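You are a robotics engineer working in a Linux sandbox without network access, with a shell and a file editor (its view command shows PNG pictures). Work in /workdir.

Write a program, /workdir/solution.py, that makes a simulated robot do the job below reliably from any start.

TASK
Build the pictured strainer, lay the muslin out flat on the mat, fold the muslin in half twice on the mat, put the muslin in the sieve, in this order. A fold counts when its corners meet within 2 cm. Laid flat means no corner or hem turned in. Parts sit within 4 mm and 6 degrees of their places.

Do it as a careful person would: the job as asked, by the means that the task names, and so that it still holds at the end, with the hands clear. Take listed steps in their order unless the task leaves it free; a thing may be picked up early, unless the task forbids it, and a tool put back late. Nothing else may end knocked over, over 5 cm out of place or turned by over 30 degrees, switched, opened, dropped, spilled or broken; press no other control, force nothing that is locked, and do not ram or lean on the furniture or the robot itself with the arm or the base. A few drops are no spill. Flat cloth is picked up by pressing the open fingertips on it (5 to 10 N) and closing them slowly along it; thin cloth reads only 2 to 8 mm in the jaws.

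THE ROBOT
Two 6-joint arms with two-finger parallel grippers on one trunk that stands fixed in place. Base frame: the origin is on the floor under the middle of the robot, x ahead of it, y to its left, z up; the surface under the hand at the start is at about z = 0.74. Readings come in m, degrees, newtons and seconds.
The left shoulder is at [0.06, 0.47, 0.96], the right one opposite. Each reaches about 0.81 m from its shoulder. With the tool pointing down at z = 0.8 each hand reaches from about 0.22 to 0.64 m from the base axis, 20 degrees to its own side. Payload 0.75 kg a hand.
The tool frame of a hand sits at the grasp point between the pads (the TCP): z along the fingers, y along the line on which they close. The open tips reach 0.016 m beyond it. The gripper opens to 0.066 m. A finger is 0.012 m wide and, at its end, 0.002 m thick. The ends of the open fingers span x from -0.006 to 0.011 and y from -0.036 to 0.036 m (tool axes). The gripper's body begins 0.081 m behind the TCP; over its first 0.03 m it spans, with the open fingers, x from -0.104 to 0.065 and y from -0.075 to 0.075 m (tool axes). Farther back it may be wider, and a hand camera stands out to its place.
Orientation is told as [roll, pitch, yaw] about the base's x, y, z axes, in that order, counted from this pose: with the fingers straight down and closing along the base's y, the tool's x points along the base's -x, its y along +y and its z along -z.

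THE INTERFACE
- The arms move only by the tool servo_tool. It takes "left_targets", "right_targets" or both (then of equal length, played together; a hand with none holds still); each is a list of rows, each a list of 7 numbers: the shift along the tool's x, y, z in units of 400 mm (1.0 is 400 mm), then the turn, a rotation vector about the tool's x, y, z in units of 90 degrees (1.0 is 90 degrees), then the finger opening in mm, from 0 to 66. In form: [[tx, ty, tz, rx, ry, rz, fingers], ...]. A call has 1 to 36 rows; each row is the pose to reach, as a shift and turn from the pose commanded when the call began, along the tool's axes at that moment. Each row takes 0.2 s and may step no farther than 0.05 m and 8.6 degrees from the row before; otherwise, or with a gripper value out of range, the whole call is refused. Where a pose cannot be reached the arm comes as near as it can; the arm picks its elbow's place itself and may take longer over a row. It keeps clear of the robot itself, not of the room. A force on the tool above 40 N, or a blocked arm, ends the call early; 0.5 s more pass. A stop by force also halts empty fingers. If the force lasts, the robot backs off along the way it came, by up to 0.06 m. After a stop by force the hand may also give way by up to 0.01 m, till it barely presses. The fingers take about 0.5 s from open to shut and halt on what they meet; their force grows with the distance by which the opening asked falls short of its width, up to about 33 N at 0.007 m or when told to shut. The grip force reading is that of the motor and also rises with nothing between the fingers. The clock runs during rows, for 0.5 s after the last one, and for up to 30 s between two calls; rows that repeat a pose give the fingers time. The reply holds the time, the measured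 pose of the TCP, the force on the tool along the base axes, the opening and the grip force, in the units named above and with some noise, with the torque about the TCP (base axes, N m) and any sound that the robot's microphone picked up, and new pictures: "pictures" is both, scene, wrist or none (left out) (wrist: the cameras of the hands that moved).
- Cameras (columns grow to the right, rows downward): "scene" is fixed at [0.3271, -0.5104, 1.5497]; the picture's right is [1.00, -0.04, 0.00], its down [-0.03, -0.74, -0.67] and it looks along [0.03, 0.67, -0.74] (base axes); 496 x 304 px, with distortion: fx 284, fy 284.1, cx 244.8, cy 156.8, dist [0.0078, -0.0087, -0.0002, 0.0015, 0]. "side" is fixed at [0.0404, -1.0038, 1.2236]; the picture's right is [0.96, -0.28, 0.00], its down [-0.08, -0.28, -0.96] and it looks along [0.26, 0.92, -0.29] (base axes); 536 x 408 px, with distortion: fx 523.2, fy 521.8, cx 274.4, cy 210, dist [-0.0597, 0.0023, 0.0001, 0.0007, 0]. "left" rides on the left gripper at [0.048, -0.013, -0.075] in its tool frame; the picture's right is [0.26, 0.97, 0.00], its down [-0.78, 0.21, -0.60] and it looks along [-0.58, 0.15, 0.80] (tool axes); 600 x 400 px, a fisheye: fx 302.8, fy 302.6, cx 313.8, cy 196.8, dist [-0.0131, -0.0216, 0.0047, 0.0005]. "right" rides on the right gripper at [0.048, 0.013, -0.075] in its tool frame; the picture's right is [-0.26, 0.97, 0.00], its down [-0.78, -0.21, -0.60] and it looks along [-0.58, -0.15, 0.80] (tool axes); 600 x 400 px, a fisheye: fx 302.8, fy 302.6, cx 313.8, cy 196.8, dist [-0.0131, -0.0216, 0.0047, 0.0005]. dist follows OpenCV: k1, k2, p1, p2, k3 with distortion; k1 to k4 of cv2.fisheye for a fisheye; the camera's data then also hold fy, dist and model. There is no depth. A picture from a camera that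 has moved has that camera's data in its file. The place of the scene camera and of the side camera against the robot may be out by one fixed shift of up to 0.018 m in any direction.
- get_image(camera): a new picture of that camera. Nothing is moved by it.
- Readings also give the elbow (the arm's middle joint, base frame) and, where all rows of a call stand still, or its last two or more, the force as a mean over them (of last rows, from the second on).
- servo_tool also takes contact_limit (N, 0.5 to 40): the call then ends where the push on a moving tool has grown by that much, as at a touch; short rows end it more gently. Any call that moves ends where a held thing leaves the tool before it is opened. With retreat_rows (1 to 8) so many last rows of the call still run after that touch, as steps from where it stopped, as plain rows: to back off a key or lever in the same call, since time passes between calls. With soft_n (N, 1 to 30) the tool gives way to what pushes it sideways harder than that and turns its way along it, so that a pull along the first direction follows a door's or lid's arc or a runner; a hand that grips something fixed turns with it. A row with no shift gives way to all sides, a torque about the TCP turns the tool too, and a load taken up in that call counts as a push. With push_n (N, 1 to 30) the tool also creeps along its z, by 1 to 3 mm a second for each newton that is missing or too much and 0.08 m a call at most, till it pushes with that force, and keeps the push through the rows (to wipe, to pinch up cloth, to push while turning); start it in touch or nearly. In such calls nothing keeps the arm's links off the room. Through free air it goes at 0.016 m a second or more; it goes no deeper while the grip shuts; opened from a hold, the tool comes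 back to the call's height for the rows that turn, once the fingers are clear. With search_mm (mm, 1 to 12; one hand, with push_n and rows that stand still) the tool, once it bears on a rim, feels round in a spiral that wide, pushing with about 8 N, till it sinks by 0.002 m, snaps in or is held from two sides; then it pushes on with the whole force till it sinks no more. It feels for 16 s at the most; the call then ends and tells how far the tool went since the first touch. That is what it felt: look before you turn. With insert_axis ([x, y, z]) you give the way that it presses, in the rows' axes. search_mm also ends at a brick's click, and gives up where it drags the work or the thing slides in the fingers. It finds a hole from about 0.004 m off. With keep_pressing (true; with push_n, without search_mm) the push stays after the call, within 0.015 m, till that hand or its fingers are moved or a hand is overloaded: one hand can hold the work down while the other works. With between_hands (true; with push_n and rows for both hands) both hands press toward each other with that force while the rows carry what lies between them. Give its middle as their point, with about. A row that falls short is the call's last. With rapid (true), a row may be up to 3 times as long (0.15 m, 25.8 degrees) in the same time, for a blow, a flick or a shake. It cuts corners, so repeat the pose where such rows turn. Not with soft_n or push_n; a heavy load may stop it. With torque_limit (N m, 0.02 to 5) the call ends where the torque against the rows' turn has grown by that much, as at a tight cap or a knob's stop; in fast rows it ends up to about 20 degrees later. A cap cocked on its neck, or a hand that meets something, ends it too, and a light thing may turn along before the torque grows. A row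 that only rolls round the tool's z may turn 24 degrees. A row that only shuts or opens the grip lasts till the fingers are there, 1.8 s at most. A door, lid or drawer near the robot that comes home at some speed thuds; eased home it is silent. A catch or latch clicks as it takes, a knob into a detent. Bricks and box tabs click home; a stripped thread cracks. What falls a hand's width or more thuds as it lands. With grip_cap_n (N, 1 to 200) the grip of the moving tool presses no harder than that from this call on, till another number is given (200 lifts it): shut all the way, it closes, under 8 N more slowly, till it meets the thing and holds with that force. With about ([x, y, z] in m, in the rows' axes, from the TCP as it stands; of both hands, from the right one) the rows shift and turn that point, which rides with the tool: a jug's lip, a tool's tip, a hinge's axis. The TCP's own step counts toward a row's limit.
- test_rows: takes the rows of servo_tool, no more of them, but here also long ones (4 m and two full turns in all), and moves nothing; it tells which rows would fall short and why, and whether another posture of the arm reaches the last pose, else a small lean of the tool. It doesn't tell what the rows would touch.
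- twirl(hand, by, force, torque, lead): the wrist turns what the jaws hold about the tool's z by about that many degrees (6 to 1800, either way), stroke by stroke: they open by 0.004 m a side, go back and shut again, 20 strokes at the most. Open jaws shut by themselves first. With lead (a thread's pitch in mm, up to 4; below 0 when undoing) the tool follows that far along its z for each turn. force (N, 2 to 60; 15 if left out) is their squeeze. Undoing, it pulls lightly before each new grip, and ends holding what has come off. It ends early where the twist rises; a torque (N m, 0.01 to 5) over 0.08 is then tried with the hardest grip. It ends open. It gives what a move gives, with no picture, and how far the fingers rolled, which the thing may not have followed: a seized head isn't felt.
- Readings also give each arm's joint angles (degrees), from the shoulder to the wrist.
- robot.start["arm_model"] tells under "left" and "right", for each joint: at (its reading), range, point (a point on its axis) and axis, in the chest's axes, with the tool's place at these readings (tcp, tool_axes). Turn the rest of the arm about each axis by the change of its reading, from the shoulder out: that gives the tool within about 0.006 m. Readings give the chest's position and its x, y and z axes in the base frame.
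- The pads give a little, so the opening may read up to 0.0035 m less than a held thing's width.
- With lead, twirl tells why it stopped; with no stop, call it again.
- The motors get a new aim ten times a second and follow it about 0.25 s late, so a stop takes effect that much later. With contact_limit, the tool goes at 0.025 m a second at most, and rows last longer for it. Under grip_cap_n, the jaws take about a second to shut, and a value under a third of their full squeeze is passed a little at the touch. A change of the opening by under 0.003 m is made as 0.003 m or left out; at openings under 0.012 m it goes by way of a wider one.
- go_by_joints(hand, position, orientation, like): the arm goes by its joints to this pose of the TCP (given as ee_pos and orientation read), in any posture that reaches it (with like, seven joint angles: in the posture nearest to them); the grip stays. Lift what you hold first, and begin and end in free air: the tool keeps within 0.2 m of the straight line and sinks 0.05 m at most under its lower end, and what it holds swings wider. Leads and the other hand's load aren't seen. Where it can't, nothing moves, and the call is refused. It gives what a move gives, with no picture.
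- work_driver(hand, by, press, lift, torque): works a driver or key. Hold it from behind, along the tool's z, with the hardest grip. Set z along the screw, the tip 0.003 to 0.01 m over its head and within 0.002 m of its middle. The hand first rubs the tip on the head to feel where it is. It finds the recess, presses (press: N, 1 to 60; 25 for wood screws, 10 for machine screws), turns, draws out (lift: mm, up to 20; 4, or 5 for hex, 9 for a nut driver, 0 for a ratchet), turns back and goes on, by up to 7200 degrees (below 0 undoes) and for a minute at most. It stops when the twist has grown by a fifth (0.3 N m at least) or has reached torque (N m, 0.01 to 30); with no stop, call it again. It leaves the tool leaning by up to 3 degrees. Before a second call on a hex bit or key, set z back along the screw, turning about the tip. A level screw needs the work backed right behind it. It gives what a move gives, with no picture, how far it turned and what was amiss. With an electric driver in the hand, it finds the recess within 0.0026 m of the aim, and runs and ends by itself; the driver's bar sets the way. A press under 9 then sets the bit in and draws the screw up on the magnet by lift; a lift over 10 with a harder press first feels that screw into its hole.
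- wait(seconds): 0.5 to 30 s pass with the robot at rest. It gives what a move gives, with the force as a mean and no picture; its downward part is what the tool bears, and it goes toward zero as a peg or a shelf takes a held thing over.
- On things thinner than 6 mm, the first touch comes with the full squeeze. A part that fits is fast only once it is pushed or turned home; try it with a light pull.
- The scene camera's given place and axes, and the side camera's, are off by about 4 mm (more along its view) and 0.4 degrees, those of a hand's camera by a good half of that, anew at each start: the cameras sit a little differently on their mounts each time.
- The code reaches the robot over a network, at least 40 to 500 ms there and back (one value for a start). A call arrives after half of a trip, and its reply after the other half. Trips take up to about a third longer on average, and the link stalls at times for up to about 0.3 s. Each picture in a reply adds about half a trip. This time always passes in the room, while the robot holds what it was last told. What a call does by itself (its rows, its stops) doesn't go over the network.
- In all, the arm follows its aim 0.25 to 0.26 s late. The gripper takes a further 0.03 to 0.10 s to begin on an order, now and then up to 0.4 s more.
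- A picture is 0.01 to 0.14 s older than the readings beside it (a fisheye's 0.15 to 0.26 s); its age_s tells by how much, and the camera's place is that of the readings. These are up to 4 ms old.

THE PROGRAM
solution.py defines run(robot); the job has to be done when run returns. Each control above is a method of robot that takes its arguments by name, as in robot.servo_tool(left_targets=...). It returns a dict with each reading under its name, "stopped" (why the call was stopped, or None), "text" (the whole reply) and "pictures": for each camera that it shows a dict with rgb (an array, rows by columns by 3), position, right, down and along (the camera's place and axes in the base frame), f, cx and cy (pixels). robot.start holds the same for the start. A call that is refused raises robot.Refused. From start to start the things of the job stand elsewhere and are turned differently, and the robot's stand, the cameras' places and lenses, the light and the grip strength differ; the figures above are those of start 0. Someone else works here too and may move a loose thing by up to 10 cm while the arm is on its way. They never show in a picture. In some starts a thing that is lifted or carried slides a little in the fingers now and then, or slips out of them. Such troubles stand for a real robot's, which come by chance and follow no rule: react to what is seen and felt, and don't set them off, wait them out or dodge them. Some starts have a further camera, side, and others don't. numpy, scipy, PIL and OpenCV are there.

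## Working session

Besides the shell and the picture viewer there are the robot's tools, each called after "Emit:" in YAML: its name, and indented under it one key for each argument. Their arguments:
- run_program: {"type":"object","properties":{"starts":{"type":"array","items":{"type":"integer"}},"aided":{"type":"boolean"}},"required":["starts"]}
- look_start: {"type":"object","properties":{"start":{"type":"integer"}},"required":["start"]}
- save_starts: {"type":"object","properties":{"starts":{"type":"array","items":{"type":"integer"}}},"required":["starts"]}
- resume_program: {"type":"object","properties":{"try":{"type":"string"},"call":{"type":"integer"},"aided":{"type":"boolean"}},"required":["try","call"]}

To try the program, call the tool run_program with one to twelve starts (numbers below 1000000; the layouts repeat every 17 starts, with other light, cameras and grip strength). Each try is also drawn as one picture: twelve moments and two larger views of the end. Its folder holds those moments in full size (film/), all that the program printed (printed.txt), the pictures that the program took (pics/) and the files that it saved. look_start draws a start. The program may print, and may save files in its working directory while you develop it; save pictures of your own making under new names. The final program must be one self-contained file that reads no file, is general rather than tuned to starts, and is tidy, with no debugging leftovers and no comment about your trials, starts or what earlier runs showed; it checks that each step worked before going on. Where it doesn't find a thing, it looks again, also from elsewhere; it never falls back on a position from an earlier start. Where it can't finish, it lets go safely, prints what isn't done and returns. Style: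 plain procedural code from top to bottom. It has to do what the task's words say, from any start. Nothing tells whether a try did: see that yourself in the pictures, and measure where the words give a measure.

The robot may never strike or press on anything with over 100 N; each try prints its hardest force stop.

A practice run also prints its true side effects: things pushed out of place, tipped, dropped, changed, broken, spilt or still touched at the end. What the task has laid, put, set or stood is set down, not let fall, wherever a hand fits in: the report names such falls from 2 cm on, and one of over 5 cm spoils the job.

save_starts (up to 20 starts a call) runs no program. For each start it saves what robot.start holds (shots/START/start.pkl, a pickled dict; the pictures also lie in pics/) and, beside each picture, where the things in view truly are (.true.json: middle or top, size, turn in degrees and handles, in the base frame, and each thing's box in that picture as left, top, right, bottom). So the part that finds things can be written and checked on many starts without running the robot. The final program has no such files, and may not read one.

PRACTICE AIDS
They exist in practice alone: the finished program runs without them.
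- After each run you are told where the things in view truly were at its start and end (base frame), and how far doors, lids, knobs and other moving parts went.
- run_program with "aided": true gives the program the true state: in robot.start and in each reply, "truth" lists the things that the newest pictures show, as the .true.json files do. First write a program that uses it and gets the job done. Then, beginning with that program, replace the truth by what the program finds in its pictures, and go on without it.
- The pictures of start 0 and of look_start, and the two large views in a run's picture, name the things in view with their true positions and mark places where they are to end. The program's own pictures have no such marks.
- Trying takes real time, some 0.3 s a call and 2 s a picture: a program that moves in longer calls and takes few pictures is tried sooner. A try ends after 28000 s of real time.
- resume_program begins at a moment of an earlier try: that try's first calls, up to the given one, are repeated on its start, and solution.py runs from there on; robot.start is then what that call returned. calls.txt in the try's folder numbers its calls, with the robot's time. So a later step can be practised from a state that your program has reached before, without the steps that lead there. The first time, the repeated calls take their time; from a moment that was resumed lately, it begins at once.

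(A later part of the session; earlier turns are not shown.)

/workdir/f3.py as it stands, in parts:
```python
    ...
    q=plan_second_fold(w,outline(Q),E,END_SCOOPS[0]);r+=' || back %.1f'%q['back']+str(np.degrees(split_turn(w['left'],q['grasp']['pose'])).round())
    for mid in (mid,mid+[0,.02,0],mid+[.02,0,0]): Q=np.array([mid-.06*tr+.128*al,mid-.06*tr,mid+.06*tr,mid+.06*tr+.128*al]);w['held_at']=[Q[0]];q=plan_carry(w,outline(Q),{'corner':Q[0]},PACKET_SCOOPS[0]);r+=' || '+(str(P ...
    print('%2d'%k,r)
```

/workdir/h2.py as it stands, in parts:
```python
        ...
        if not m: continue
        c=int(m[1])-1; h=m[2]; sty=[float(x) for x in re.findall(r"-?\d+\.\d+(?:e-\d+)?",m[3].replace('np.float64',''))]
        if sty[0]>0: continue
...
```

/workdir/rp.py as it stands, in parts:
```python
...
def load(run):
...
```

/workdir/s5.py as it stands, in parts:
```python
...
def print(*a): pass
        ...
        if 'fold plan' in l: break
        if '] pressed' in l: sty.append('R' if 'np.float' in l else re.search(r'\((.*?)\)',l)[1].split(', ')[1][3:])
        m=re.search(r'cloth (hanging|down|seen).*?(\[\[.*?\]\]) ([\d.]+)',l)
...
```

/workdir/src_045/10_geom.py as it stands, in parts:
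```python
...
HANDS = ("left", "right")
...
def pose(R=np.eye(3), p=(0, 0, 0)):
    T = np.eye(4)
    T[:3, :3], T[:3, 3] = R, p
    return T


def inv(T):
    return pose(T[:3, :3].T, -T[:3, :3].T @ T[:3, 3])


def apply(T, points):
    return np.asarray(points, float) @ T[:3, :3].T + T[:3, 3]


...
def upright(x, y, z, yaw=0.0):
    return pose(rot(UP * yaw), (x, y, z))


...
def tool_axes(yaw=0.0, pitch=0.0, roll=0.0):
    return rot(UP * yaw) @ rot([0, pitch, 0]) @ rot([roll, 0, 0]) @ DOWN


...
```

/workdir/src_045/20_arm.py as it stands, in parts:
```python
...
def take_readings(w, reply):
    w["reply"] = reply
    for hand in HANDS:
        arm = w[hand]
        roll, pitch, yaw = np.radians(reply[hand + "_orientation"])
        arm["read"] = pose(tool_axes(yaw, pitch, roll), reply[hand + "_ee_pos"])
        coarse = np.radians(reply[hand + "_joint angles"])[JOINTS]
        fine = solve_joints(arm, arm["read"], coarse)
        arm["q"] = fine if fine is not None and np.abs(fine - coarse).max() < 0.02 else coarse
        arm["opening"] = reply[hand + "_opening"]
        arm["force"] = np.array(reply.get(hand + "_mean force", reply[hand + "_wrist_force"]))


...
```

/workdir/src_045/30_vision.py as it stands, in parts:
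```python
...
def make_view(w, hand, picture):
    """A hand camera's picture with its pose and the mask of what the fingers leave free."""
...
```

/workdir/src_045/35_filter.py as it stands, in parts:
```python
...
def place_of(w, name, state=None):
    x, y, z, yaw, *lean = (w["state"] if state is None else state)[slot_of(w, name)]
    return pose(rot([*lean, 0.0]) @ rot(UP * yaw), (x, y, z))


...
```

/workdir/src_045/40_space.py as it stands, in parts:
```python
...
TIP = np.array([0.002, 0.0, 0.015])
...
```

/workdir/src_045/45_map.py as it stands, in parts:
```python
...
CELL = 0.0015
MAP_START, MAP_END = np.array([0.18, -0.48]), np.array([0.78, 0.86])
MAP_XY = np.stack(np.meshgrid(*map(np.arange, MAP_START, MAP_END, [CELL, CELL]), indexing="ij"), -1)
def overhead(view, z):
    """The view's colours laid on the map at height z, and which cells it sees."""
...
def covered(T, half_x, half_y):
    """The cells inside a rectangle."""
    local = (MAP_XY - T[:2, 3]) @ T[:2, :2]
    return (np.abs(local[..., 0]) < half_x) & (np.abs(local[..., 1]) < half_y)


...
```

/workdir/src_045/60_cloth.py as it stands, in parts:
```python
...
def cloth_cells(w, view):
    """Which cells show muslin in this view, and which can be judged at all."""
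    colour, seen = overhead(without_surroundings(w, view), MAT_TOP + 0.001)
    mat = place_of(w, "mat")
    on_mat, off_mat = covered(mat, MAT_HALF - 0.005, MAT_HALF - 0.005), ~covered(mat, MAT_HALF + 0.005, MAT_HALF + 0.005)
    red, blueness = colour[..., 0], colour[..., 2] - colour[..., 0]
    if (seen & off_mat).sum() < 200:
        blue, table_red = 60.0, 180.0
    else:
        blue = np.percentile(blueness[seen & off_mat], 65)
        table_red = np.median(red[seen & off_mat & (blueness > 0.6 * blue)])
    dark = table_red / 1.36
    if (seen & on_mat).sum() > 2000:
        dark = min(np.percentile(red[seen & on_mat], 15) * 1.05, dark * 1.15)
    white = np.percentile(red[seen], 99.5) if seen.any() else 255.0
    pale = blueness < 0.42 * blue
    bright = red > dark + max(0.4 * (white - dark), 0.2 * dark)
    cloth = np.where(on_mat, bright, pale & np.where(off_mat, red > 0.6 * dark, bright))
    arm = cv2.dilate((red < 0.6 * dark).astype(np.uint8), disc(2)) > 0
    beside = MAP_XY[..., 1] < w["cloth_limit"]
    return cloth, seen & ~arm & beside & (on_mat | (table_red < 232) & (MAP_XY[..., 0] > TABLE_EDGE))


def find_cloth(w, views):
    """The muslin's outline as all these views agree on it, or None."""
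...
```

View /workdir/runs/045_start100/corners.png

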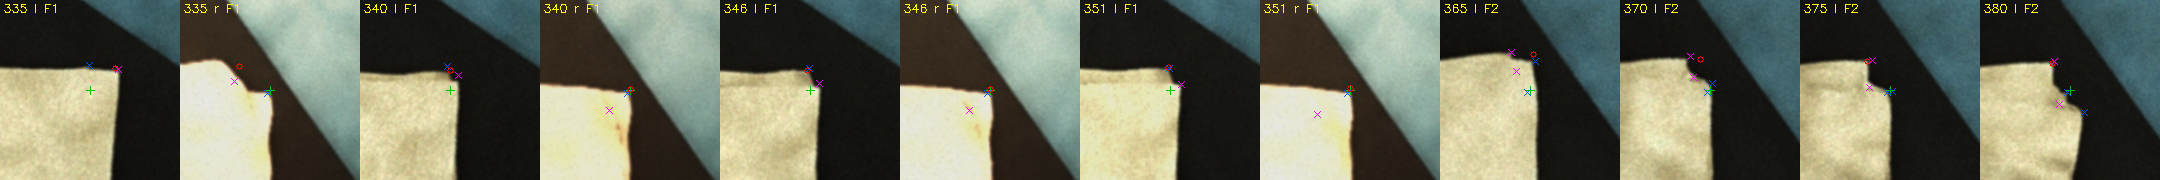

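```bash
cd /workdir && python3 - <<'EOF'
import pickle,numpy as np
s,L=pickle.load(open('runs/045_start100/log.pkl','rb'))
last=None
for k in range(228,272):
    n,a,r=L[k];m=[(t['centre'][:2],t['yaw']) for t in r.get('truth',[]) if t['name']=='mat'][:1]
    c=[t['own_corners'] for t in r.get('truth',[]) if t['name']=='muslin'][:1]
    if m!=last or k in(246,247,248,249): print(k+1,r['t'],list(a)[:2],'L',r['left_ee_pos'],r['left_wrist_force'],r['left_opening'],'R',r['right_ee_pos'],r['right_wrist_force'],r['right_opening'],m)
    last=m
EOF
sed -n '/691.*lengths/,/AGAIN/p' runs/045_start100/log.txt | grep -vE "observe|F1|down \(" | cut -c1-200 | head -24
```

```text
[243 691.1] lengths [0.138  0.1315]
[243 691.1] mend []
[244 696.9] lower 0.2374 [('left', array([0.4326, 0.146 , 0.744 ]), 29), ('right', array([ 0.2718, -0.0287,  0.744 ]), 33)]
[244 696.9] lower est-true [array([ 3., -2.]), array([ 7., -0.])]
[247 707.4] dragged left [-30.  28.   0.] [-0.7  1.2 -0.3] 3.9
[247 707.4] dragged right [-36.  27.   0.] [-1.8  0.1  0.8] -0.2
[248 709.3]   cloth dragged [[0.259, -0.009, 0.753], [0.435, 0.148, 0.745], [0.433, 0.149, 0.745], [0.276, -0.034, 0.751]] 0.52 0.763 [0.236 0.002 0.241 0.03 ]
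[249 713.1] overhang left [ 8.9 -1. ]
[249 713.1] overhang right [49.6 35.7]
[254 728.3] dragged left [ 6. -4.  0.] [ 2.1 -0.3 -0.4] 2.9
[254 728.3] dragged right [75.  6.  0.] [-9.   2.6  0.1] 0.5
[255 730.3]   cloth dragged [[0.319, -0.002, 0.752], [0.441, 0.148, 0.745], [0.481, 0.169, 0.745], [0.338, -0.026, 0.752]] 0.51 0.774 [0.193 0.045 0.242 0.031]
[256 734.1] overhang left [-20.6  45.4]
[256 734.1] overhang right [49.6 34.2]
[261 749.2] dragged left [-31. -32.   0.] [-1.8 -0.3 -0.9] 0.9
[261 749.2] dragged right [74.  5.  0.] [-8.1  3.1 -0. ] 4.0
[262 751.1]   cloth dragged [[0.319, -0.003, 0.753], [0.422, 0.122, 0.745], [0.481, 0.169, 0.745], [0.339, -0.026, 0.752]] 0.48 0.779 [0.162 0.075 0.241 0.03 ]
[263 754.8] overhang left [-20.1  47.5]
[263 754.8] overhang right [49.6 34.7]
[268 770.0] dragged left [-32. -34.   0.] [-0.3  1.9 -1.6] 1.3
[268 770.0] dragged right [74.  5.  0.] [-5.9  0.5  0.1] 0.5
[269 772.1]   cloth dragged [[0.32, -0.005, 0.754], [0.424, 0.119, 0.745], [0.455, 0.138, 0.745], [0.34, -0.026, 0.751]] 0.42 0.781 [0.162 0.036 0.2   0.029]
[270 775.8] overhang left [-23.2  10.2]
[270 775.8] overhang right [49.7 34.3]Traceback (most recent call last):
  File "<stdin>", line 5, in <module>
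KeyError: 'centre'
```

```bash
cd /workdir && python3 - <<'EOF'
import pickle,numpy as np
s,L=pickle.load(open('runs/045_start100/log.pkl','rb'))
last=None
for k in range(228,272):
    n,a,r=L[k];m=[(t['centre'][:2],t['yaw']) for t in r.get('truth',[]) if t['name']=='mat' and 'centre' in t][:1]
    if m!=last: print(k+1,r['t'],'L',r['left_ee_pos'],r['left_wrist_force'],r['left_opening'],'R',r['right_ee_pos'],r['right_wrist_force'],r['right_opening'],m)
    last=m
EOF
ls runs/045_start100/pics | grep -c right.png; python3 - <<'EOF'
import sys; sys.path.insert(0,'/workdir')
exec(open('/workdir/rp.py').read())
s,L=load('/workdir/runs/045_start100')
ims=[L[k-1][2]['pictures']['right']['rgb'] for k in (244,249,256)]
cv2.imwrite('/workdir/v.png',np.hstack(ims)[...,::-1])
EOF
```

```text
229 636.5 L [0.276, 0.1411, 0.7597] [0.5, 0.6, -1.2] 0.0156 R [0.2879, -0.1341, 0.7612] [-0.7, -1.6, -0.8] 0.0164 [([0.409, 0.02], -82.0)]
253 723.5 L [0.4403, 0.1054, 0.7616] [0.1, -1.0, 0.3] 0.0 R [0.2558, -0.0248, 0.7576] [-2.3, -2.4, 8.0] 0.0 [([0.409, 0.021], -82.0)]
254 728.3 L [0.4479, 0.1009, 0.7612] [3.8, -1.7, 2.9] 0.0 R [0.322, -0.0163, 0.7578] [-6.1, -1.6, 0.5] 0.0 [([0.47, 0.042], -77.0)]
255 730.3 L [0.4472, 0.1017, 0.7984] [-2.2, 1.7, -0.8] 0.0 R [0.3211, -0.0165, 0.7964] [1.3, 1.4, -0.4] 0.0 [([0.47, 0.042], -76.0)]
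261 749.2 L [0.4621, 0.0879, 0.7614] [-1.5, 2.8, 0.9] 0.0 R [0.3227, -0.0162, 0.7575] [-5.5, 0.1, 4.0] 0.0 [([0.471, 0.042], -76.0)]
262 751.1 L [0.4621, 0.0872, 0.7966] [3.3, -3.6, -1.2] 0.0 R [0.3223, -0.0171, 0.7978] [-1.9, -2.7, 0.1] 0.0 [([0.471, 0.043], -76.0)]
269 772.1 L [0.4615, 0.0925, 0.7971] [-1.9, 2.0, -0.2] 0.0 R [0.3235, -0.0187, 0.7988] [-1.9, -2.4, -0.1] 0.0 [([0.472, 0.043], -76.0)]
29
```

View /workdir/v.png

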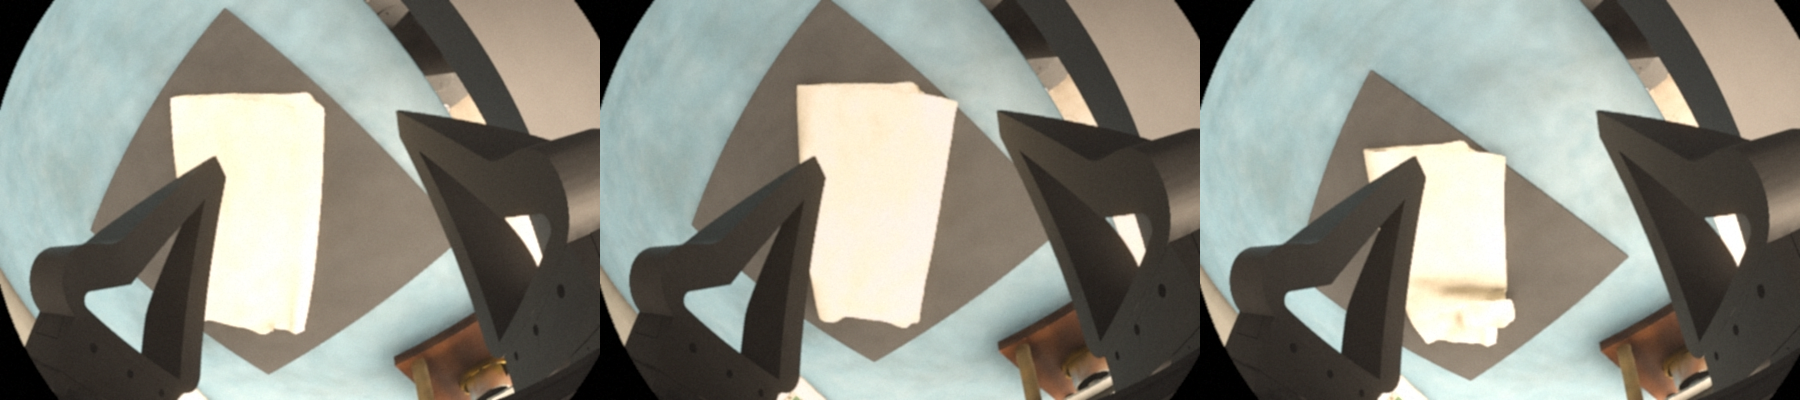

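```bash
cd /workdir && cat > k16.py <<'EOF'
exec(open('/workdir/rp.py').read())
s,L=load('/workdir/runs/045_start100')
w=pickle.load(open('runs/045_start100/ck_243.pkl','rb'))
ims=[]
for k in (244,249):
    take_readings(w,L[k-1][2]);v=make_view(w,'right',L[k-1][2]['pictures']['right'])
    c,seen=cloth_cells(w,v);col,_=overhead(v,.745)
    mat=place_of(w,'mat');off=~covered(mat,.155,.155);b=col[...,2]-col[...,0]
    print(np.percentile(b[seen&off],[10,30,50,65,90]),np.percentile(b[c&seen&~off],[10,50,90]))
    a,z=np.round((np.array([[.19,-.15],[.42,.1]])-MAP_START)/CELL).astype(int)
    im=col.clip(0,255).astype(np.uint8);m=im.copy();m[c&seen]=(255,0,0);m[~seen]//=3
    ims+=[cv2.resize(x[a[1]:z[1],a[0]:z[0]] if 0 else x[tuple(slice(p,q) for p,q in zip(a,z))],None,fx=2.5,fy=2.5) for x in (im,m)]
    i=np.round((np.array([.24,-.02])-MAP_START)/CELL).astype(int);print(col[i[0],i[1]],MAP_XY[i[0],i[1]])
cv2.imwrite('v.png',np.hstack(ims)[...,::-1])
EOF
python3 k16.py; cat src/45_map.py
```

```text
[12.0117 15.393  18.1338 19.9009 23.2581] [-30.2602 -18.0868  -6.2784]
[193.8689 207.2733 200.2005] [ 0.24   -0.0195]
[10.6234 13.7273 16.3206 17.9728 21.1133] [-43.0181 -31.7903 -22.6172]
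[183.1152 194.2129 187.2907] [ 0.24   -0.0195]


# ---------------------------------------------------------------- the table from above
# A map is an array over the table: its rows run along x and its columns along y.

CELL = 0.0015
MAP_START, MAP_END = np.array([0.18, -0.48]), np.array([0.78, 0.86])
MAP_XY = np.stack(np.meshgrid(*map(np.arange, MAP_START, MAP_END, [CELL, CELL]), indexing="ij"), -1)


def overhead(view, z):
    """The view's colours laid on the map at height z, and which cells it sees."""
    coarse = MAP_START + CELL * (np.stack(np.indices(-(-np.array(MAP_XY.shape[:2]) // 4)), -1) * 4 + 1.5)
    local = apply(inv(view["camera"]), np.dstack([coarse, np.full(coarse.shape[:2], z)]))
    uv = cv2.resize(project(view, local), None, fx=4, fy=4)[:MAP_XY.shape[0], :MAP_XY.shape[1]]
    near = np.linalg.norm(MAP_XY - view["camera"][:2, 3], axis=2) < 2.0 * (view["camera"][2, 3] - z)
    return sample(view["smooth"], uv), (sample(view["free"], uv, cv2.INTER_NEAREST) > 0) & near


def covered(T, half_x, half_y):
    """The cells inside a rectangle."""
    local = (MAP_XY - T[:2, 3]) @ T[:2, :2]
    return (np.abs(local[..., 0]) < half_x) & (np.abs(local[..., 1]) < half_y)


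def tidy(mask, opening=2, closing=2):
    mask = cv2.morphologyEx(mask.astype(np.uint8), cv2.MORPH_OPEN, disc(opening))
    return cv2.morphologyEx(mask, cv2.MORPH_CLOSE, disc(closing))


def patches(mask):
    """The outlines of a map's patches, counter-clockwise and in metres, largest first, each with its area."""
    found = []
    for contour in cv2.findContours(mask.astype(np.uint8), cv2.RETR_EXTERNAL, cv2.CHAIN_APPROX_NONE)[0]:
        points = MAP_START + CELL * contour[:, 0, ::-1]
        area = cv2.contourArea(points.astype(np.float32), True)
        found.append((abs(area), points if area > 0 else points[::-1]))
    return sorted(found, key=lambda patch: -patch[0])


def without_surroundings(w, view, above=TABLE, spared=None):
    """A copy of the view with the other arm masked, and what stands higher than `above`."""
    view = dict(view, free=view["free"].copy(), camera=camera_pose(w, view))
    to_camera = inv(view["camera"])
    for *middle, radius in view["other arm"]:
        hide(view, apply(to_camera, middle + 1.4 * radius * np.vstack([np.eye(3), -np.eye(3)])))
    for name, (top, half_x, half_y) in w["blocks"].items():
        if name != spared and top[2, 3] > above:
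            corners = [[x, y, z] for x in (-half_x, half_x) for y in (-half_y, half_y) for z in (0, above - top[2, 3])]
            hide(view, apply(to_camera @ top, corners))
    return view
```

View /workdir/v.png

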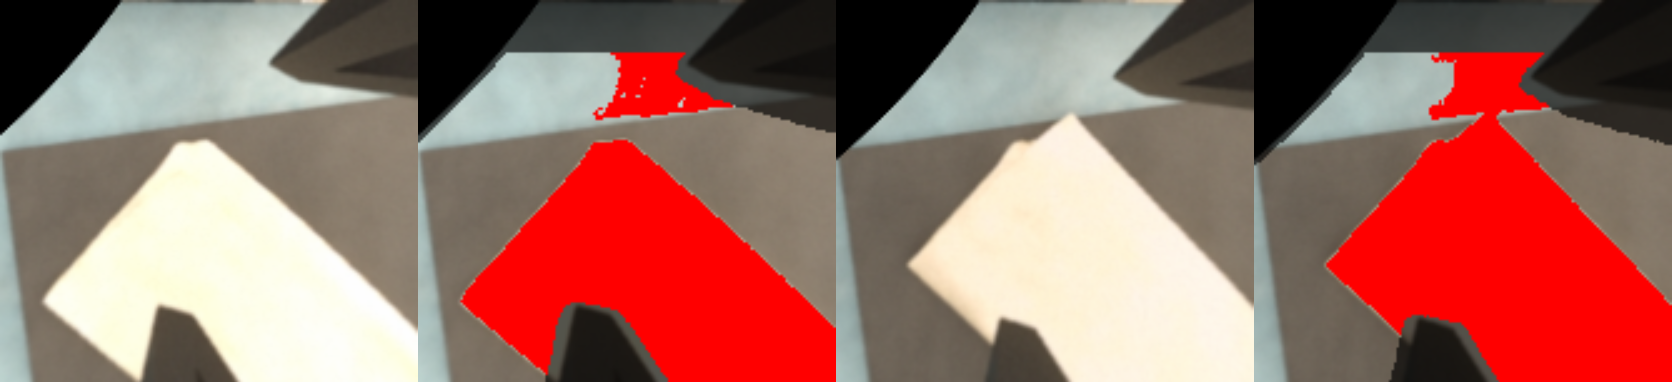

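```bash
cd /workdir && cp src/60_cloth.py /tmp/60_old.py && python3 - <<'EOF'
def rp(file,a,b):
    s=open(file).read(); assert s.count(a)==1,(file,a,s.count(a)); open(file,'w').write(s.replace(a,b))
f='src/60_cloth.py'
rp(f,'''    dark = table_red / 1.36
''','''    dark, warmth = table_red / 1.36, 0.0
''')
rp(f,'''dark * 1.15)
''','''dark * 1.15)
        bare = seen & on_mat & (red < 1.15 * dark)
        warmth = max(-np.median(blueness[bare]), 0.0) if bare.any() else 0.0
''')
rp(f,'pale = blueness < 0.42 * blue\n','pale = blueness < 0.42 * blue - 0.7 * warmth * (red < 248)\n')
EOF
cat > k17.py <<'EOF'
import sys
exec(open('/workdir/rp.py').read())
new=cloth_cells;G=dict(globals());exec(open('/tmp/60_old.py').read(),G);old=G['cloth_cells']
for d in sys.argv[1:]:
    s,L=load(d);out=[]
    for f in sorted(glob.glob(d+'/ck_*.pkl'))[:7]:
        k=int(f[-7:-4]);w=pickle.load(open(f,'rb'));r=L[k-1][2];take_readings(w,r)
        vs=[make_view(w,h,p) for h,p in r['pictures'].items() if h in HANDS]
        a=G['find_cloth'](w,vs);b=find_cloth(w,vs)
        fp=[sum(int((c&s_).sum()) for c,s_ in (fn(w,v) for v in vs)) for fn in (old,new)]
        out.append('%s/%s(%d)'%(a and round(a['share'],3),b and round(b['share'],3),fp[0]-fp[1]))
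    print(d[-3:],' '.join(out),flush=True)
EOF
(python3 k17.py runs/045_start{99,100,102,103,104,105} runs/043_start{75,76,77,78,79,80} > /tmp/a.txt 2>&1 & python3 k17.py runs/045_start{106,107,108,109,110} runs/043_start{81,82,83,84,85,86} > /tmp/b.txt 2>&1; wait; cat /tmp/a.txt /tmp/b.txt)
```

```text
t99 0.222/0.218(177) 0.299/0.299(52) 0.231/0.231(53) 0.795/0.795(66) 1.009/1.008(142) 1.005/1.004(131) 1.013/1.012(119)
100 0.244/0.217(5878) 0.324/0.324(2466) 0.334/0.334(2487) 0.493/0.493(2689) 0.744/0.743(3611) 0.976/0.976(2703) 1.06/1.06(2819)
102 0.215/0.215(0) 0.564/0.564(0) 1.018/1.018(0) 1.027/1.027(0) 1.053/1.053(0) 0.577/0.577(0) 0.491/0.491(0)
103 0.218/0.216(325) 0.416/0.416(723) 0.461/0.461(802) 0.529/0.528(842) 1.009/1.009(884) 1.031/1.031(935) 0.58/0.58(881)
104 0.209/0.209(0) 0.212/0.212(0) 0.301/0.301(0) 0.472/0.472(0) 0.535/0.535(0) 0.49/0.49(0) 0.922/0.922(0)
105 0.226/0.222(149) 0.534/0.534(75) 0.737/0.737(77) 1.026/1.026(89) 1.04/1.04(114) 0.581/0.581(67) 0.471/0.471(66)
t75 0.21/0.21(0) 0.475/0.475(0) 0.701/0.701(0) 1.045/1.045(0) 1.023/1.023(0) 1.044/1.044(0) 1.041/1.041(0)
t76 0.224/0.22(330) 0.416/0.416(188) 1.036/1.036(187) 1.046/1.046(192) 0.577/0.577(177) 0.508/0.508(171) 0.261/0.261(152)
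t77 0.206/0.206(0) 0.3/0.3(0) 0.682/0.682(0) 1.044/1.044(0) 0.594/0.594(0) 0.594/0.594(0) 1.006/1.006(0)
t78 0.21/0.21(0) 0.339/0.339(0) 0.487/0.487(4) 0.408/0.408(0) 0.971/0.971(7) 1.048/1.048(11) 0.629/0.629(0)
t79 0.213/0.212(72) 0.301/0.3(84) 0.789/0.789(118) 0.813/0.813(95) 1.039/1.039(96) 0.625/0.625(66) 0.496/0.496(82)
t80 0.226/0.22(313) 0.392/0.392(180) 0.486/0.486(185) 0.427/0.427(171) 0.446/0.446(84) 0.507/0.506(228) 0.937/0.937(182)
106 0.206/0.206(0) 0.299/0.299(0) 0.309/0.309(0) 0.629/0.629(0) 0.654/0.654(0) 1.002/1.002(0) 1.019/1.019(0)
107 0.216/0.215(36) 0.298/0.298(9) 0.523/0.523(3) 0.476/0.476(4) 0.381/0.38(6) 0.772/0.772(13) 0.964/0.964(0)
108 0.216/0.216(0) 0.394/0.394(0) 0.717/0.717(1) 1.002/1.002(0) 1.027/1.027(1) 1.033/1.033(0) 1.041/1.041(0)
109 0.204/0.204(0) 0.394/0.394(0) 0.476/0.476(0) 1.013/1.013(0) 1.02/1.02(0) 1.041/1.041(0) 0.579/0.579(0)
110 0.241/0.241(0) 0.222/0.222(0) 0.447/0.447(0) 0.61/0.61(0) 0.979/0.979(0) 0.926/0.926(0) 0.912/0.912(0)
t81 0.219/0.217(79) 0.316/0.316(25) 0.756/0.756(43) 1.021/1.021(34) 1.04/1.04(36) 0.589/0.589(34) 0.499/0.499(31)
t82 0.209/0.209(0) 0.303/0.303(0) 0.529/0.529(0) 0.999/0.999(4) 1.011/1.011(3) 1.037/1.037(4) 0.585/0.585(0)
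t83 0.223/0.219(169) 0.317/0.317(127) 0.79/0.789(169) 0.996/0.996(188) 1.02/1.02(145) 1.044/1.044(187) 0.572/0.572(152)
t84 0.217/0.212(189) 0.354/0.354(89) 0.742/0.742(102) 1.006/1.006(96) 1.02/1.02(112) 0.995/0.995(123) 0.997/0.997(109)
t85 0.22/0.216(950) 0.284/0.284(262) 0.512/0.512(285) 0.623/0.623(310) 0.881/0.88(354) 1.036/1.035(391) 1.048/1.046(378)
t86 0.211/0.211(0) 0.374/0.374(0) 0.485/0.485(0) 0.47/0.47(0) 0.49/0.49(0) 0.994/0.994(0) 1.025/1.025(0)
```

```bash
cd /workdir && cat > k18.py <<'EOF'
import glob,re,pickle,sys,collections
exec(open('/workdir/rp.py').read())
rows=[]
for d in sorted(glob.glob('runs/04[345]_*')):
    s,L=pickle.load(open(d+'/log.pkl','rb'));T=open(d+'/log.txt').read().split('\n');phase='build';share=0;pr={}
    for l in T:
        if '] seen ' in l:
            share=float(l.split('seen ')[1].split()[0]); nth=0
            if phase=='build': phase='lay'
        if 'FLAT' in l: phase='fold'
        if 'AGAIN' in l: phase='lay'
        if phase!='lay': continue
        m=re.match(r'\[ *(\d+) .*\] pressed (\w+) (\(.*?\)) \[',l.replace('np.float64(','').replace('), ',', ',0))
        if '] pressed ' in l:
            h=l.split('pressed ')[1].split()[0];st=[float(x) for x in re.findall(r'-?\d+\.\d+(?:e-\d+)?',l.split('[')[1].split(']')[1].replace('np.float64',''))][:4]
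            k=int(l[1:4]);ang=[float(x) for x in l.rsplit('[',1)[1].rstrip(']').split()]
            pr[h]=(k,st,ang)
        if '] shut ' in l:
            h=l.split('shut ')[1].split()[0];op=float(l.split('shut ')[1].split()[1]);k,st,ang=pr[h];r=L[k-1][2]
            mat=None
            for j in range(k-1,0,-1):
                mm=[t for t in L[j][2].get('truth',[]) if t['name']=='mat' and 'centre' in t]
                if mm: mat=mm[0];break
            ro,pi,ya=np.radians(r[h+'_orientation']);P=pose(tool_axes(ya,pi,ro),r[h+'_ee_pos']);M=upright(*mat['centre'][:2],.744,np.radians(mat['yaw']))
            on=sorted(.15-np.abs(apply(inv(M),apply(P,TIP+[0,sg*(st[1]-st[0])/2,0]))[:2]).max() for sg in(-1,1))
            rows.append(dict(d=d[5:],h=h,st=st,ok=op>.0008,on=on,share=share,lean=np.hypot(*ang[:2]),yaw=ang[2]))
pickle.dump(rows,open('/tmp/pin.pkl','wb'))
def tab(key,sel=lambda r:True):
    c=collections.defaultdict(lambda:[0,0])
    for r in rows:
        if sel(r): c[key(r)][0]+=r['ok'];c[key(r)][1]+=1
    print('; '.join('%s: %d/%d'%(k,*v) for k,v in sorted(c.items())))
kind=lambda r:'scoop' if r['st'][0]==-.007 else 'wide' if r['st'][0]<0 else 'ridge'
tab(lambda r:(kind(r),r['h']))
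for kd in('scoop','wide'):
    print(kd)
    S=lambda r:kind(r)==kd
    tab(lambda r:int(np.clip(r['on'][0]//.008,-3,2)*8),S)
    tab(lambda r:(r['share']>.9,r['h']),S)
    tab(lambda r:int(r['lean']//10*10),S)
    tab(lambda r:(r['h'],int(r['yaw']//45*45)),S)
tab(lambda r:(r['d'][-3:]+r['h'][0]),lambda r:kind(r)=='scoop' and r['d'][:3]=='045')
EOF
python3 k18.py
```

```text
('ridge', 'left'): 24/29; ('ridge', 'right'): 33/37; ('scoop', 'left'): 121/136; ('scoop', 'right'): 142/164; ('wide', 'left'): 20/22; ('wide', 'right'): 22/30
scoop
-24: 49/56; -16: 13/13; -8: 15/15; 0: 28/31; 8: 27/32; 16: 131/153
(False, 'left'): 69/78; (False, 'right'): 97/106; (True, 'left'): 52/58; (True, 'right'): 45/58
0: 213/240; 10: 28/36; 20: 12/14; 30: 7/7; 40: 3/3
('left', -180): 8/10; ('left', -135): 11/11; ('left', -90): 31/35; ('left', -45): 45/51; ('left', 0): 25/28; ('left', 45): 1/1; ('right', -45): 35/36; ('right', 0): 36/46; ('right', 45): 54/64; ('right', 90): 11/11; ('right', 135): 6/7
wide
-24: 5/8; -16: 1/1; -8: 2/2; 0: 3/3; 8: 5/5; 16: 26/33
(False, 'left'): 13/15; (False, 'right'): 12/15; (True, 'left'): 7/7; (True, 'right'): 10/15
0: 35/42; 10: 4/7; 20: 2/2; 40: 1/1
('left', -180): 2/2; ('left', -135): 2/2; ('left', -90): 5/5; ('left', -45): 8/10; ('left', 0): 3/3; ('right', -45): 1/1; ('right', 0): 9/12; ('right', 45): 10/14; ('right', 90): 1/1; ('right', 135): 1/2
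100l: 4/6; 100r: 7/7; 102l: 2/2; 102r: 3/3; 103l: 1/1; 103r: 2/2; 104l: 5/5; 104r: 4/5; 105l: 5/5; 105r: 5/5; 106l: 8/8; 106r: 5/9; 107l: 6/6; 107r: 3/4; 108l: 5/5; 108r: 4/6; 109l: 3/3; 109r: 3/3; 110l: 6/9; 110r: 7/10; t99l: 8/8; t99r: 5/8
```

```bash
cd /workdir && wc -l src/*.py && cat ed2.py | head -30 && cat src/52_find.py
```

```text
   101 src/10_geom.py
   262 src/20_arm.py
   164 src/30_vision.py
   105 src/35_filter.py
   161 src/40_space.py
    51 src/45_map.py
   127 src/50_things.py
   145 src/52_find.py
   279 src/55_build.py
   190 src/60_cloth.py
   193 src/63_pinch.py
   210 src/65_handle.py
   399 src/70_fold.py
    95 src/80_main.py
  2482 total
def rp(file,a,b):
    s=open(file).read(); assert s.count(a)==1,(file,a,s.count(a)); open(file,'w').write(s.replace(a,b))
f='src/70_fold.py'; p='src/63_pinch.py'; m='src/80_main.py'; h='src/65_handle.py'; t='src/50_things.py'
rp(f,'''PACKET_SCOOPS = [(-0.008, tab, tab, 0.0042) for tab in (0.04, 0.048, 0.034)]
PACKET_INSET = 0.045''','''PACKET_SCOOPS = [(-0.008, tab, tab, lower) for tab, lower in ((0.046, 0.0046), (0.046, 0.0056), (0.053, 0.0056), (0.046, 0.0034))]
PACKET_INSET, PACKET_SWEEP = 0.04, 4.0''')
rp(f,'SECOND_FOLD = ((0.003, -0.001), (0.005, 0.008), (0.007, 0.014))','SECOND_FOLD = ((0.002, -0.003), (0.005, 0.0065), (0.007, 0.014))')
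rp(p,'''"way": way, "style": style, "pose": T,
             "held": shifted(T, (meet - (outer + inner) / 2) * way)}''','''"way": way, "style": style, "sweep": 0.0,
             "pose": T, "held": shifted(T, (meet - (outer + inner) / 2) * way)}''')
rp(p,'grasp.get("lead", 0.0) * grasp["way"]','grasp["sweep"] * grasp["way"]')
rp(f,'''"style": RIDGE, "pose": T, "held": T}, route)''','''"style": RIDGE, "sweep": 0.0, "pose": T, "held": T}, route)''')
rp(f,'''    grasps = [grasp for along, inward in itertools.permutations(unit(neighbours - loose))''','''    grasps = [dict(grasp, sweep=PACKET_SWEEP) for along, inward in itertools.permutations(unit(neighbours - loose))''')
rp(f,'''def plan_carry(w, cloth, style):
    """How the left hand scoops up the folded muslin by a loose edge and takes it to the sieve; or None."""
    corners = corners_of(cloth)
    loose, *neighbours, _ = sorted(corners, key=lambda corner: np.linalg.norm(corner - w["held_at"][0]))''','''def plan_carry(w, cloth, end, style):
    """How the left hand scoops up the folded muslin next to this end and takes it to the sieve; or None."""
    corners = corners_of(cloth)
    loose, *neighbours, _ = sorted(corners, key=lambda corner: np.linalg.norm(corner - end["corner"]))''')
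rp(f,'''    for inward in (heading(yaw_of(sieve) + k * np.pi / 2) for k in range(4)):
        swing''','''    hanging = SIDE / 2 - grasp["style"][2]
    stages = [(hanging - 0.018, 0.155), (hanging - 0.014, hanging + 0.016), (hanging - 0.002, hanging + 0.002),
              (0.53 * hanging, 0.68 * hanging), (0.011, 0.024), (0.0, 0.009)]
    for inward in (heading(yaw_of(sieve) + k * np.pi / 2) for k in range(4)):
        swing''')
rp(f,'''        points = [end + behind * inward + height * UP for behind, height in
                  ((0.062, 0.16), (0.066, 0.1), (0.078, 0.085), (0.042, 0.055), (0.012, 0.026), (0.0, 0.009))]''','''        points = [end + behind * inward + height * UP for behind, height in stages]''')
rp(f,'''def press_corners(w, plan):
    """Stroke down the loose corners of the muslin that this plan has laid in the sieve."""''','''def stroke_tab(w, plan):


# ---------------------------------------------------------------- finding the rigid things

SURVEY = [((0.35, 0.40), 0.0), ((0.36, 0.64), 1.0), ((0.53, 0.62), 0.0), ((0.50, 0.56), -1.1), ((0.50, 0.40), 0.9),
          ((0.42, 0.10), 0.9), ((0.42, 0.12), -1.2)]
FARTHER = [((0.52, 0.70), 1.0), ((0.32, 0.74), -0.8), ((0.60, 0.45), 0.0), ((0.30, 0.50), 2.2), ((0.50, 0.22), 0.0)]
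LANDMARKS = ("base", "hopper", "sieve", "mat")


def levelled(T):
    return pose(rot(-lean_of(T[:3, 2])) @ T[:3, :3], T[:3, 3])


def tilt_of(T):
    return np.linalg.norm(lean_of(T[:3, 2]))


def note_block(w, name, margin=0.0):
    thing, place = THINGS[name], place_of(w, name)
    if name != "mat":
        top = raised(levelled(place), thing["above"] + max(thing["half"]) * np.sin(tilt_of(place)))
        w["blocks"][name] = (top, *np.add(thing["half"], margin))


def beyond_block(block, points):
    """How far points lie outside a block, seen from above."""
    top, half_x, half_y = block
    return np.linalg.norm(np.maximum(np.abs(apply(inv(top), points)[..., :2]) - [half_x, half_y], 0), axis=-1)


def spot(w, view, name, seen_at=None, **limits):
    """Look for a thing where it is expected in the view; give the fit if it was there."""
    thing = THINGS[name]
    clear = without_surroundings(w, view, place_of(w, name)[2, 3] + thing["above"] + 0.003, name)
    fit = observe(w, clear, name, thing["shape"], seen_at, **limits)
    view["camera"] = clear["camera"]
    if fit:
        note_block(w, name)
    return fit


def view_of(w, target, turn, distance=0.32, ahead=0.62, hand="left"):
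    """Take a view of the target from the nearest of these turns that the arm can do."""
    for own in sorted(np.arange(-2.4, 2.5, 0.3), key=lambda own: abs(own - turn)):
        T = watch_pose(w, hand, target, own, distance, ahead=ahead)
        if T is not None:
            return watch(w, {hand: T})[0]
    return look(w, hand)


def learn_from_landmarks(w, view):
    """Find the large things by their tints and fit them, which also calibrates the arm."""
    for name in LANDMARKS:
        thing = THINGS[name]
        matches = match_tint(without_surroundings(w, view, np.inf), thing, thing["top"])
        known = name in w["found"]
        if matches and not known:
            assume(w, name, matches[0], 0.05, 0.001 if name == "hopper" else 0.0004, 0.2)
        if matches:
            place = place_of(w, name)
            rough = upright(*matches[0][:3, 3], yaw_of(place) + wrap(yaw_of(matches[0]) - yaw_of(place), thing["period"]))
            if spot(w, view, name, rough, hits=25 if name == "mat" else 50):
                w["found"].add(name)
                continue
        if known and len(w["found"]) > 2 and np.trace(w["doubt"][:6, :6]) < 0.03 ** 2:
            spot(w, view, name)


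def vacant(w, name, T):
    """Whether no other thing is known to be where this one might seem to be."""
    others, room = (POSTS, 0.011) if name in POSTS else (["sieve", "hopper"], 0.001) if name in ("dish", "can") else ([], 0)
    return all(beyond_block(w["blocks"][other], T[:3, 3]) > room for other in others if other != name and other in w["blocks"])


def locate(w, name, views, z, height=0.001, tilt=0.0):
    """Search these views for a thing at about height z, and take the pose that they confirm best; tell whether any did."""
    thing = THINGS[name]
    for view in views:
        view["camera"] = camera_pose(w, view)
    guesses = match_posts(views, z) if name in POSTS else [T for view in views for T in match_tint(view, thing, z)]
    guesses = [T for T in guesses if vacant(w, name, T)][:6]
    if tilt > 0.1:
        guesses += [pose(rot(0.3 * heading(k * np.pi / 3)) @ T[:3, :3], T[:3, 3]) for T in guesses[:3] for k in range(6)]
    if name not in w["slots"]:
        assume(w, name, upright(0, 0, z))
    before, best = (w["state"], w["doubt"]), (0.0, None)
    w["quiet"] = True  # DEV
    for T in guesses:
        w["state"], w["doubt"] = before[0].copy(), before[1].copy()
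        assume(w, name, T, 0.005, height, 0.05, tilt)
        seen = [fit for view in views if (fit := spot(w, view, name, share=0.68))]
        merit = sum(fit["hits"] * fit["share"] ** 2 for fit in seen) * (len(seen) > 1 and vacant(w, name, place_of(w, name)))
        best = max(best, (merit, (w["state"], w["doubt"])), key=lambda option: option[0])
        if merit > 0 and sum(fit["share"] > 0.85 for fit in seen) >= min(len(views), 3):
            break
    w["quiet"] = False  # DEV
    w["state"], w["doubt"] = best[1] or before
    print("locate", name, len(guesses), round(best[0]), w["state"][slot_of(w, name)])  # DEV
    w["blocks"].pop(name, None)
    if best[0] > 0:
        w["found"].add(name)
        note_block(w, name)
    return best[0] > 0


def survey(w):
    """Look over the table until the arm is calibrated and every rigid thing is found."""
    w["blocks"]["unknown"], views = (upright(0.6, 0.4, 0.88), 0.4, 0.6), []
    travel(w, {"right": park("right")})
    for (x, y), turn in SURVEY + FARTHER:
        views.append(view_of(w, [x, y, 0.78], turn))
        unknown = w["blocks"].pop("unknown")
        learn_from_landmarks(w, views[-1])
        if len(views) >= len(SURVEY):
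            for name in (name for name in THINGS if name not in w["found"]):
                locate(w, name, views, THINGS[name]["top"])
            if len(w["found"]) == len(THINGS):
                w["blocks"]["stand"] = (raised(place_of(w, "hopper"), -0.004), 0.11, 0.095)
                return
        w["blocks"]["unknown"] = unknown
    raise GiveUp("cannot find: " + ", ".join(sorted(set(THINGS) - w["found"])))


def find_again(w, name):
    """Find a thing that is not where it was: look round its last place first, then all over the table."""
    last, views = place_of(w, name)[:3, 3], []
    doubts = (0.0004, 0.0) if name in ("base", "mat") else (0.008, 0.05 if name in POSTS else 0.15)
    nearby = [((last + 0.06 * heading(2.1 * k))[:2], turn) for k, turn in enumerate((0.7, -0.7, 1.8))]
    for (x, y), turn in nearby + SURVEY + FARTHER:
        note_block(w, name, 0.08)
        views.append(view_of(w, [x, y, last[2] - THINGS[name]["below"] / 2], turn))
        if len(views) > 1 and locate(w, name, views[-4:], last[2], *doubts):
            return
    raise GiveUp("cannot find the %s again" % name)


def recheck(w, name, distance=0.32):
    """Make sure that a thing is still where it was, or find it again."""
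    for turn in (0.6, -0.6):
        view = view_of(w, place_of(w, name)[:3, 3], turn, distance)
        loosen(w, name, 0.003, 0.015)
        if spot(w, view, name, share=0.55):
            return
    find_again(w, name)
```

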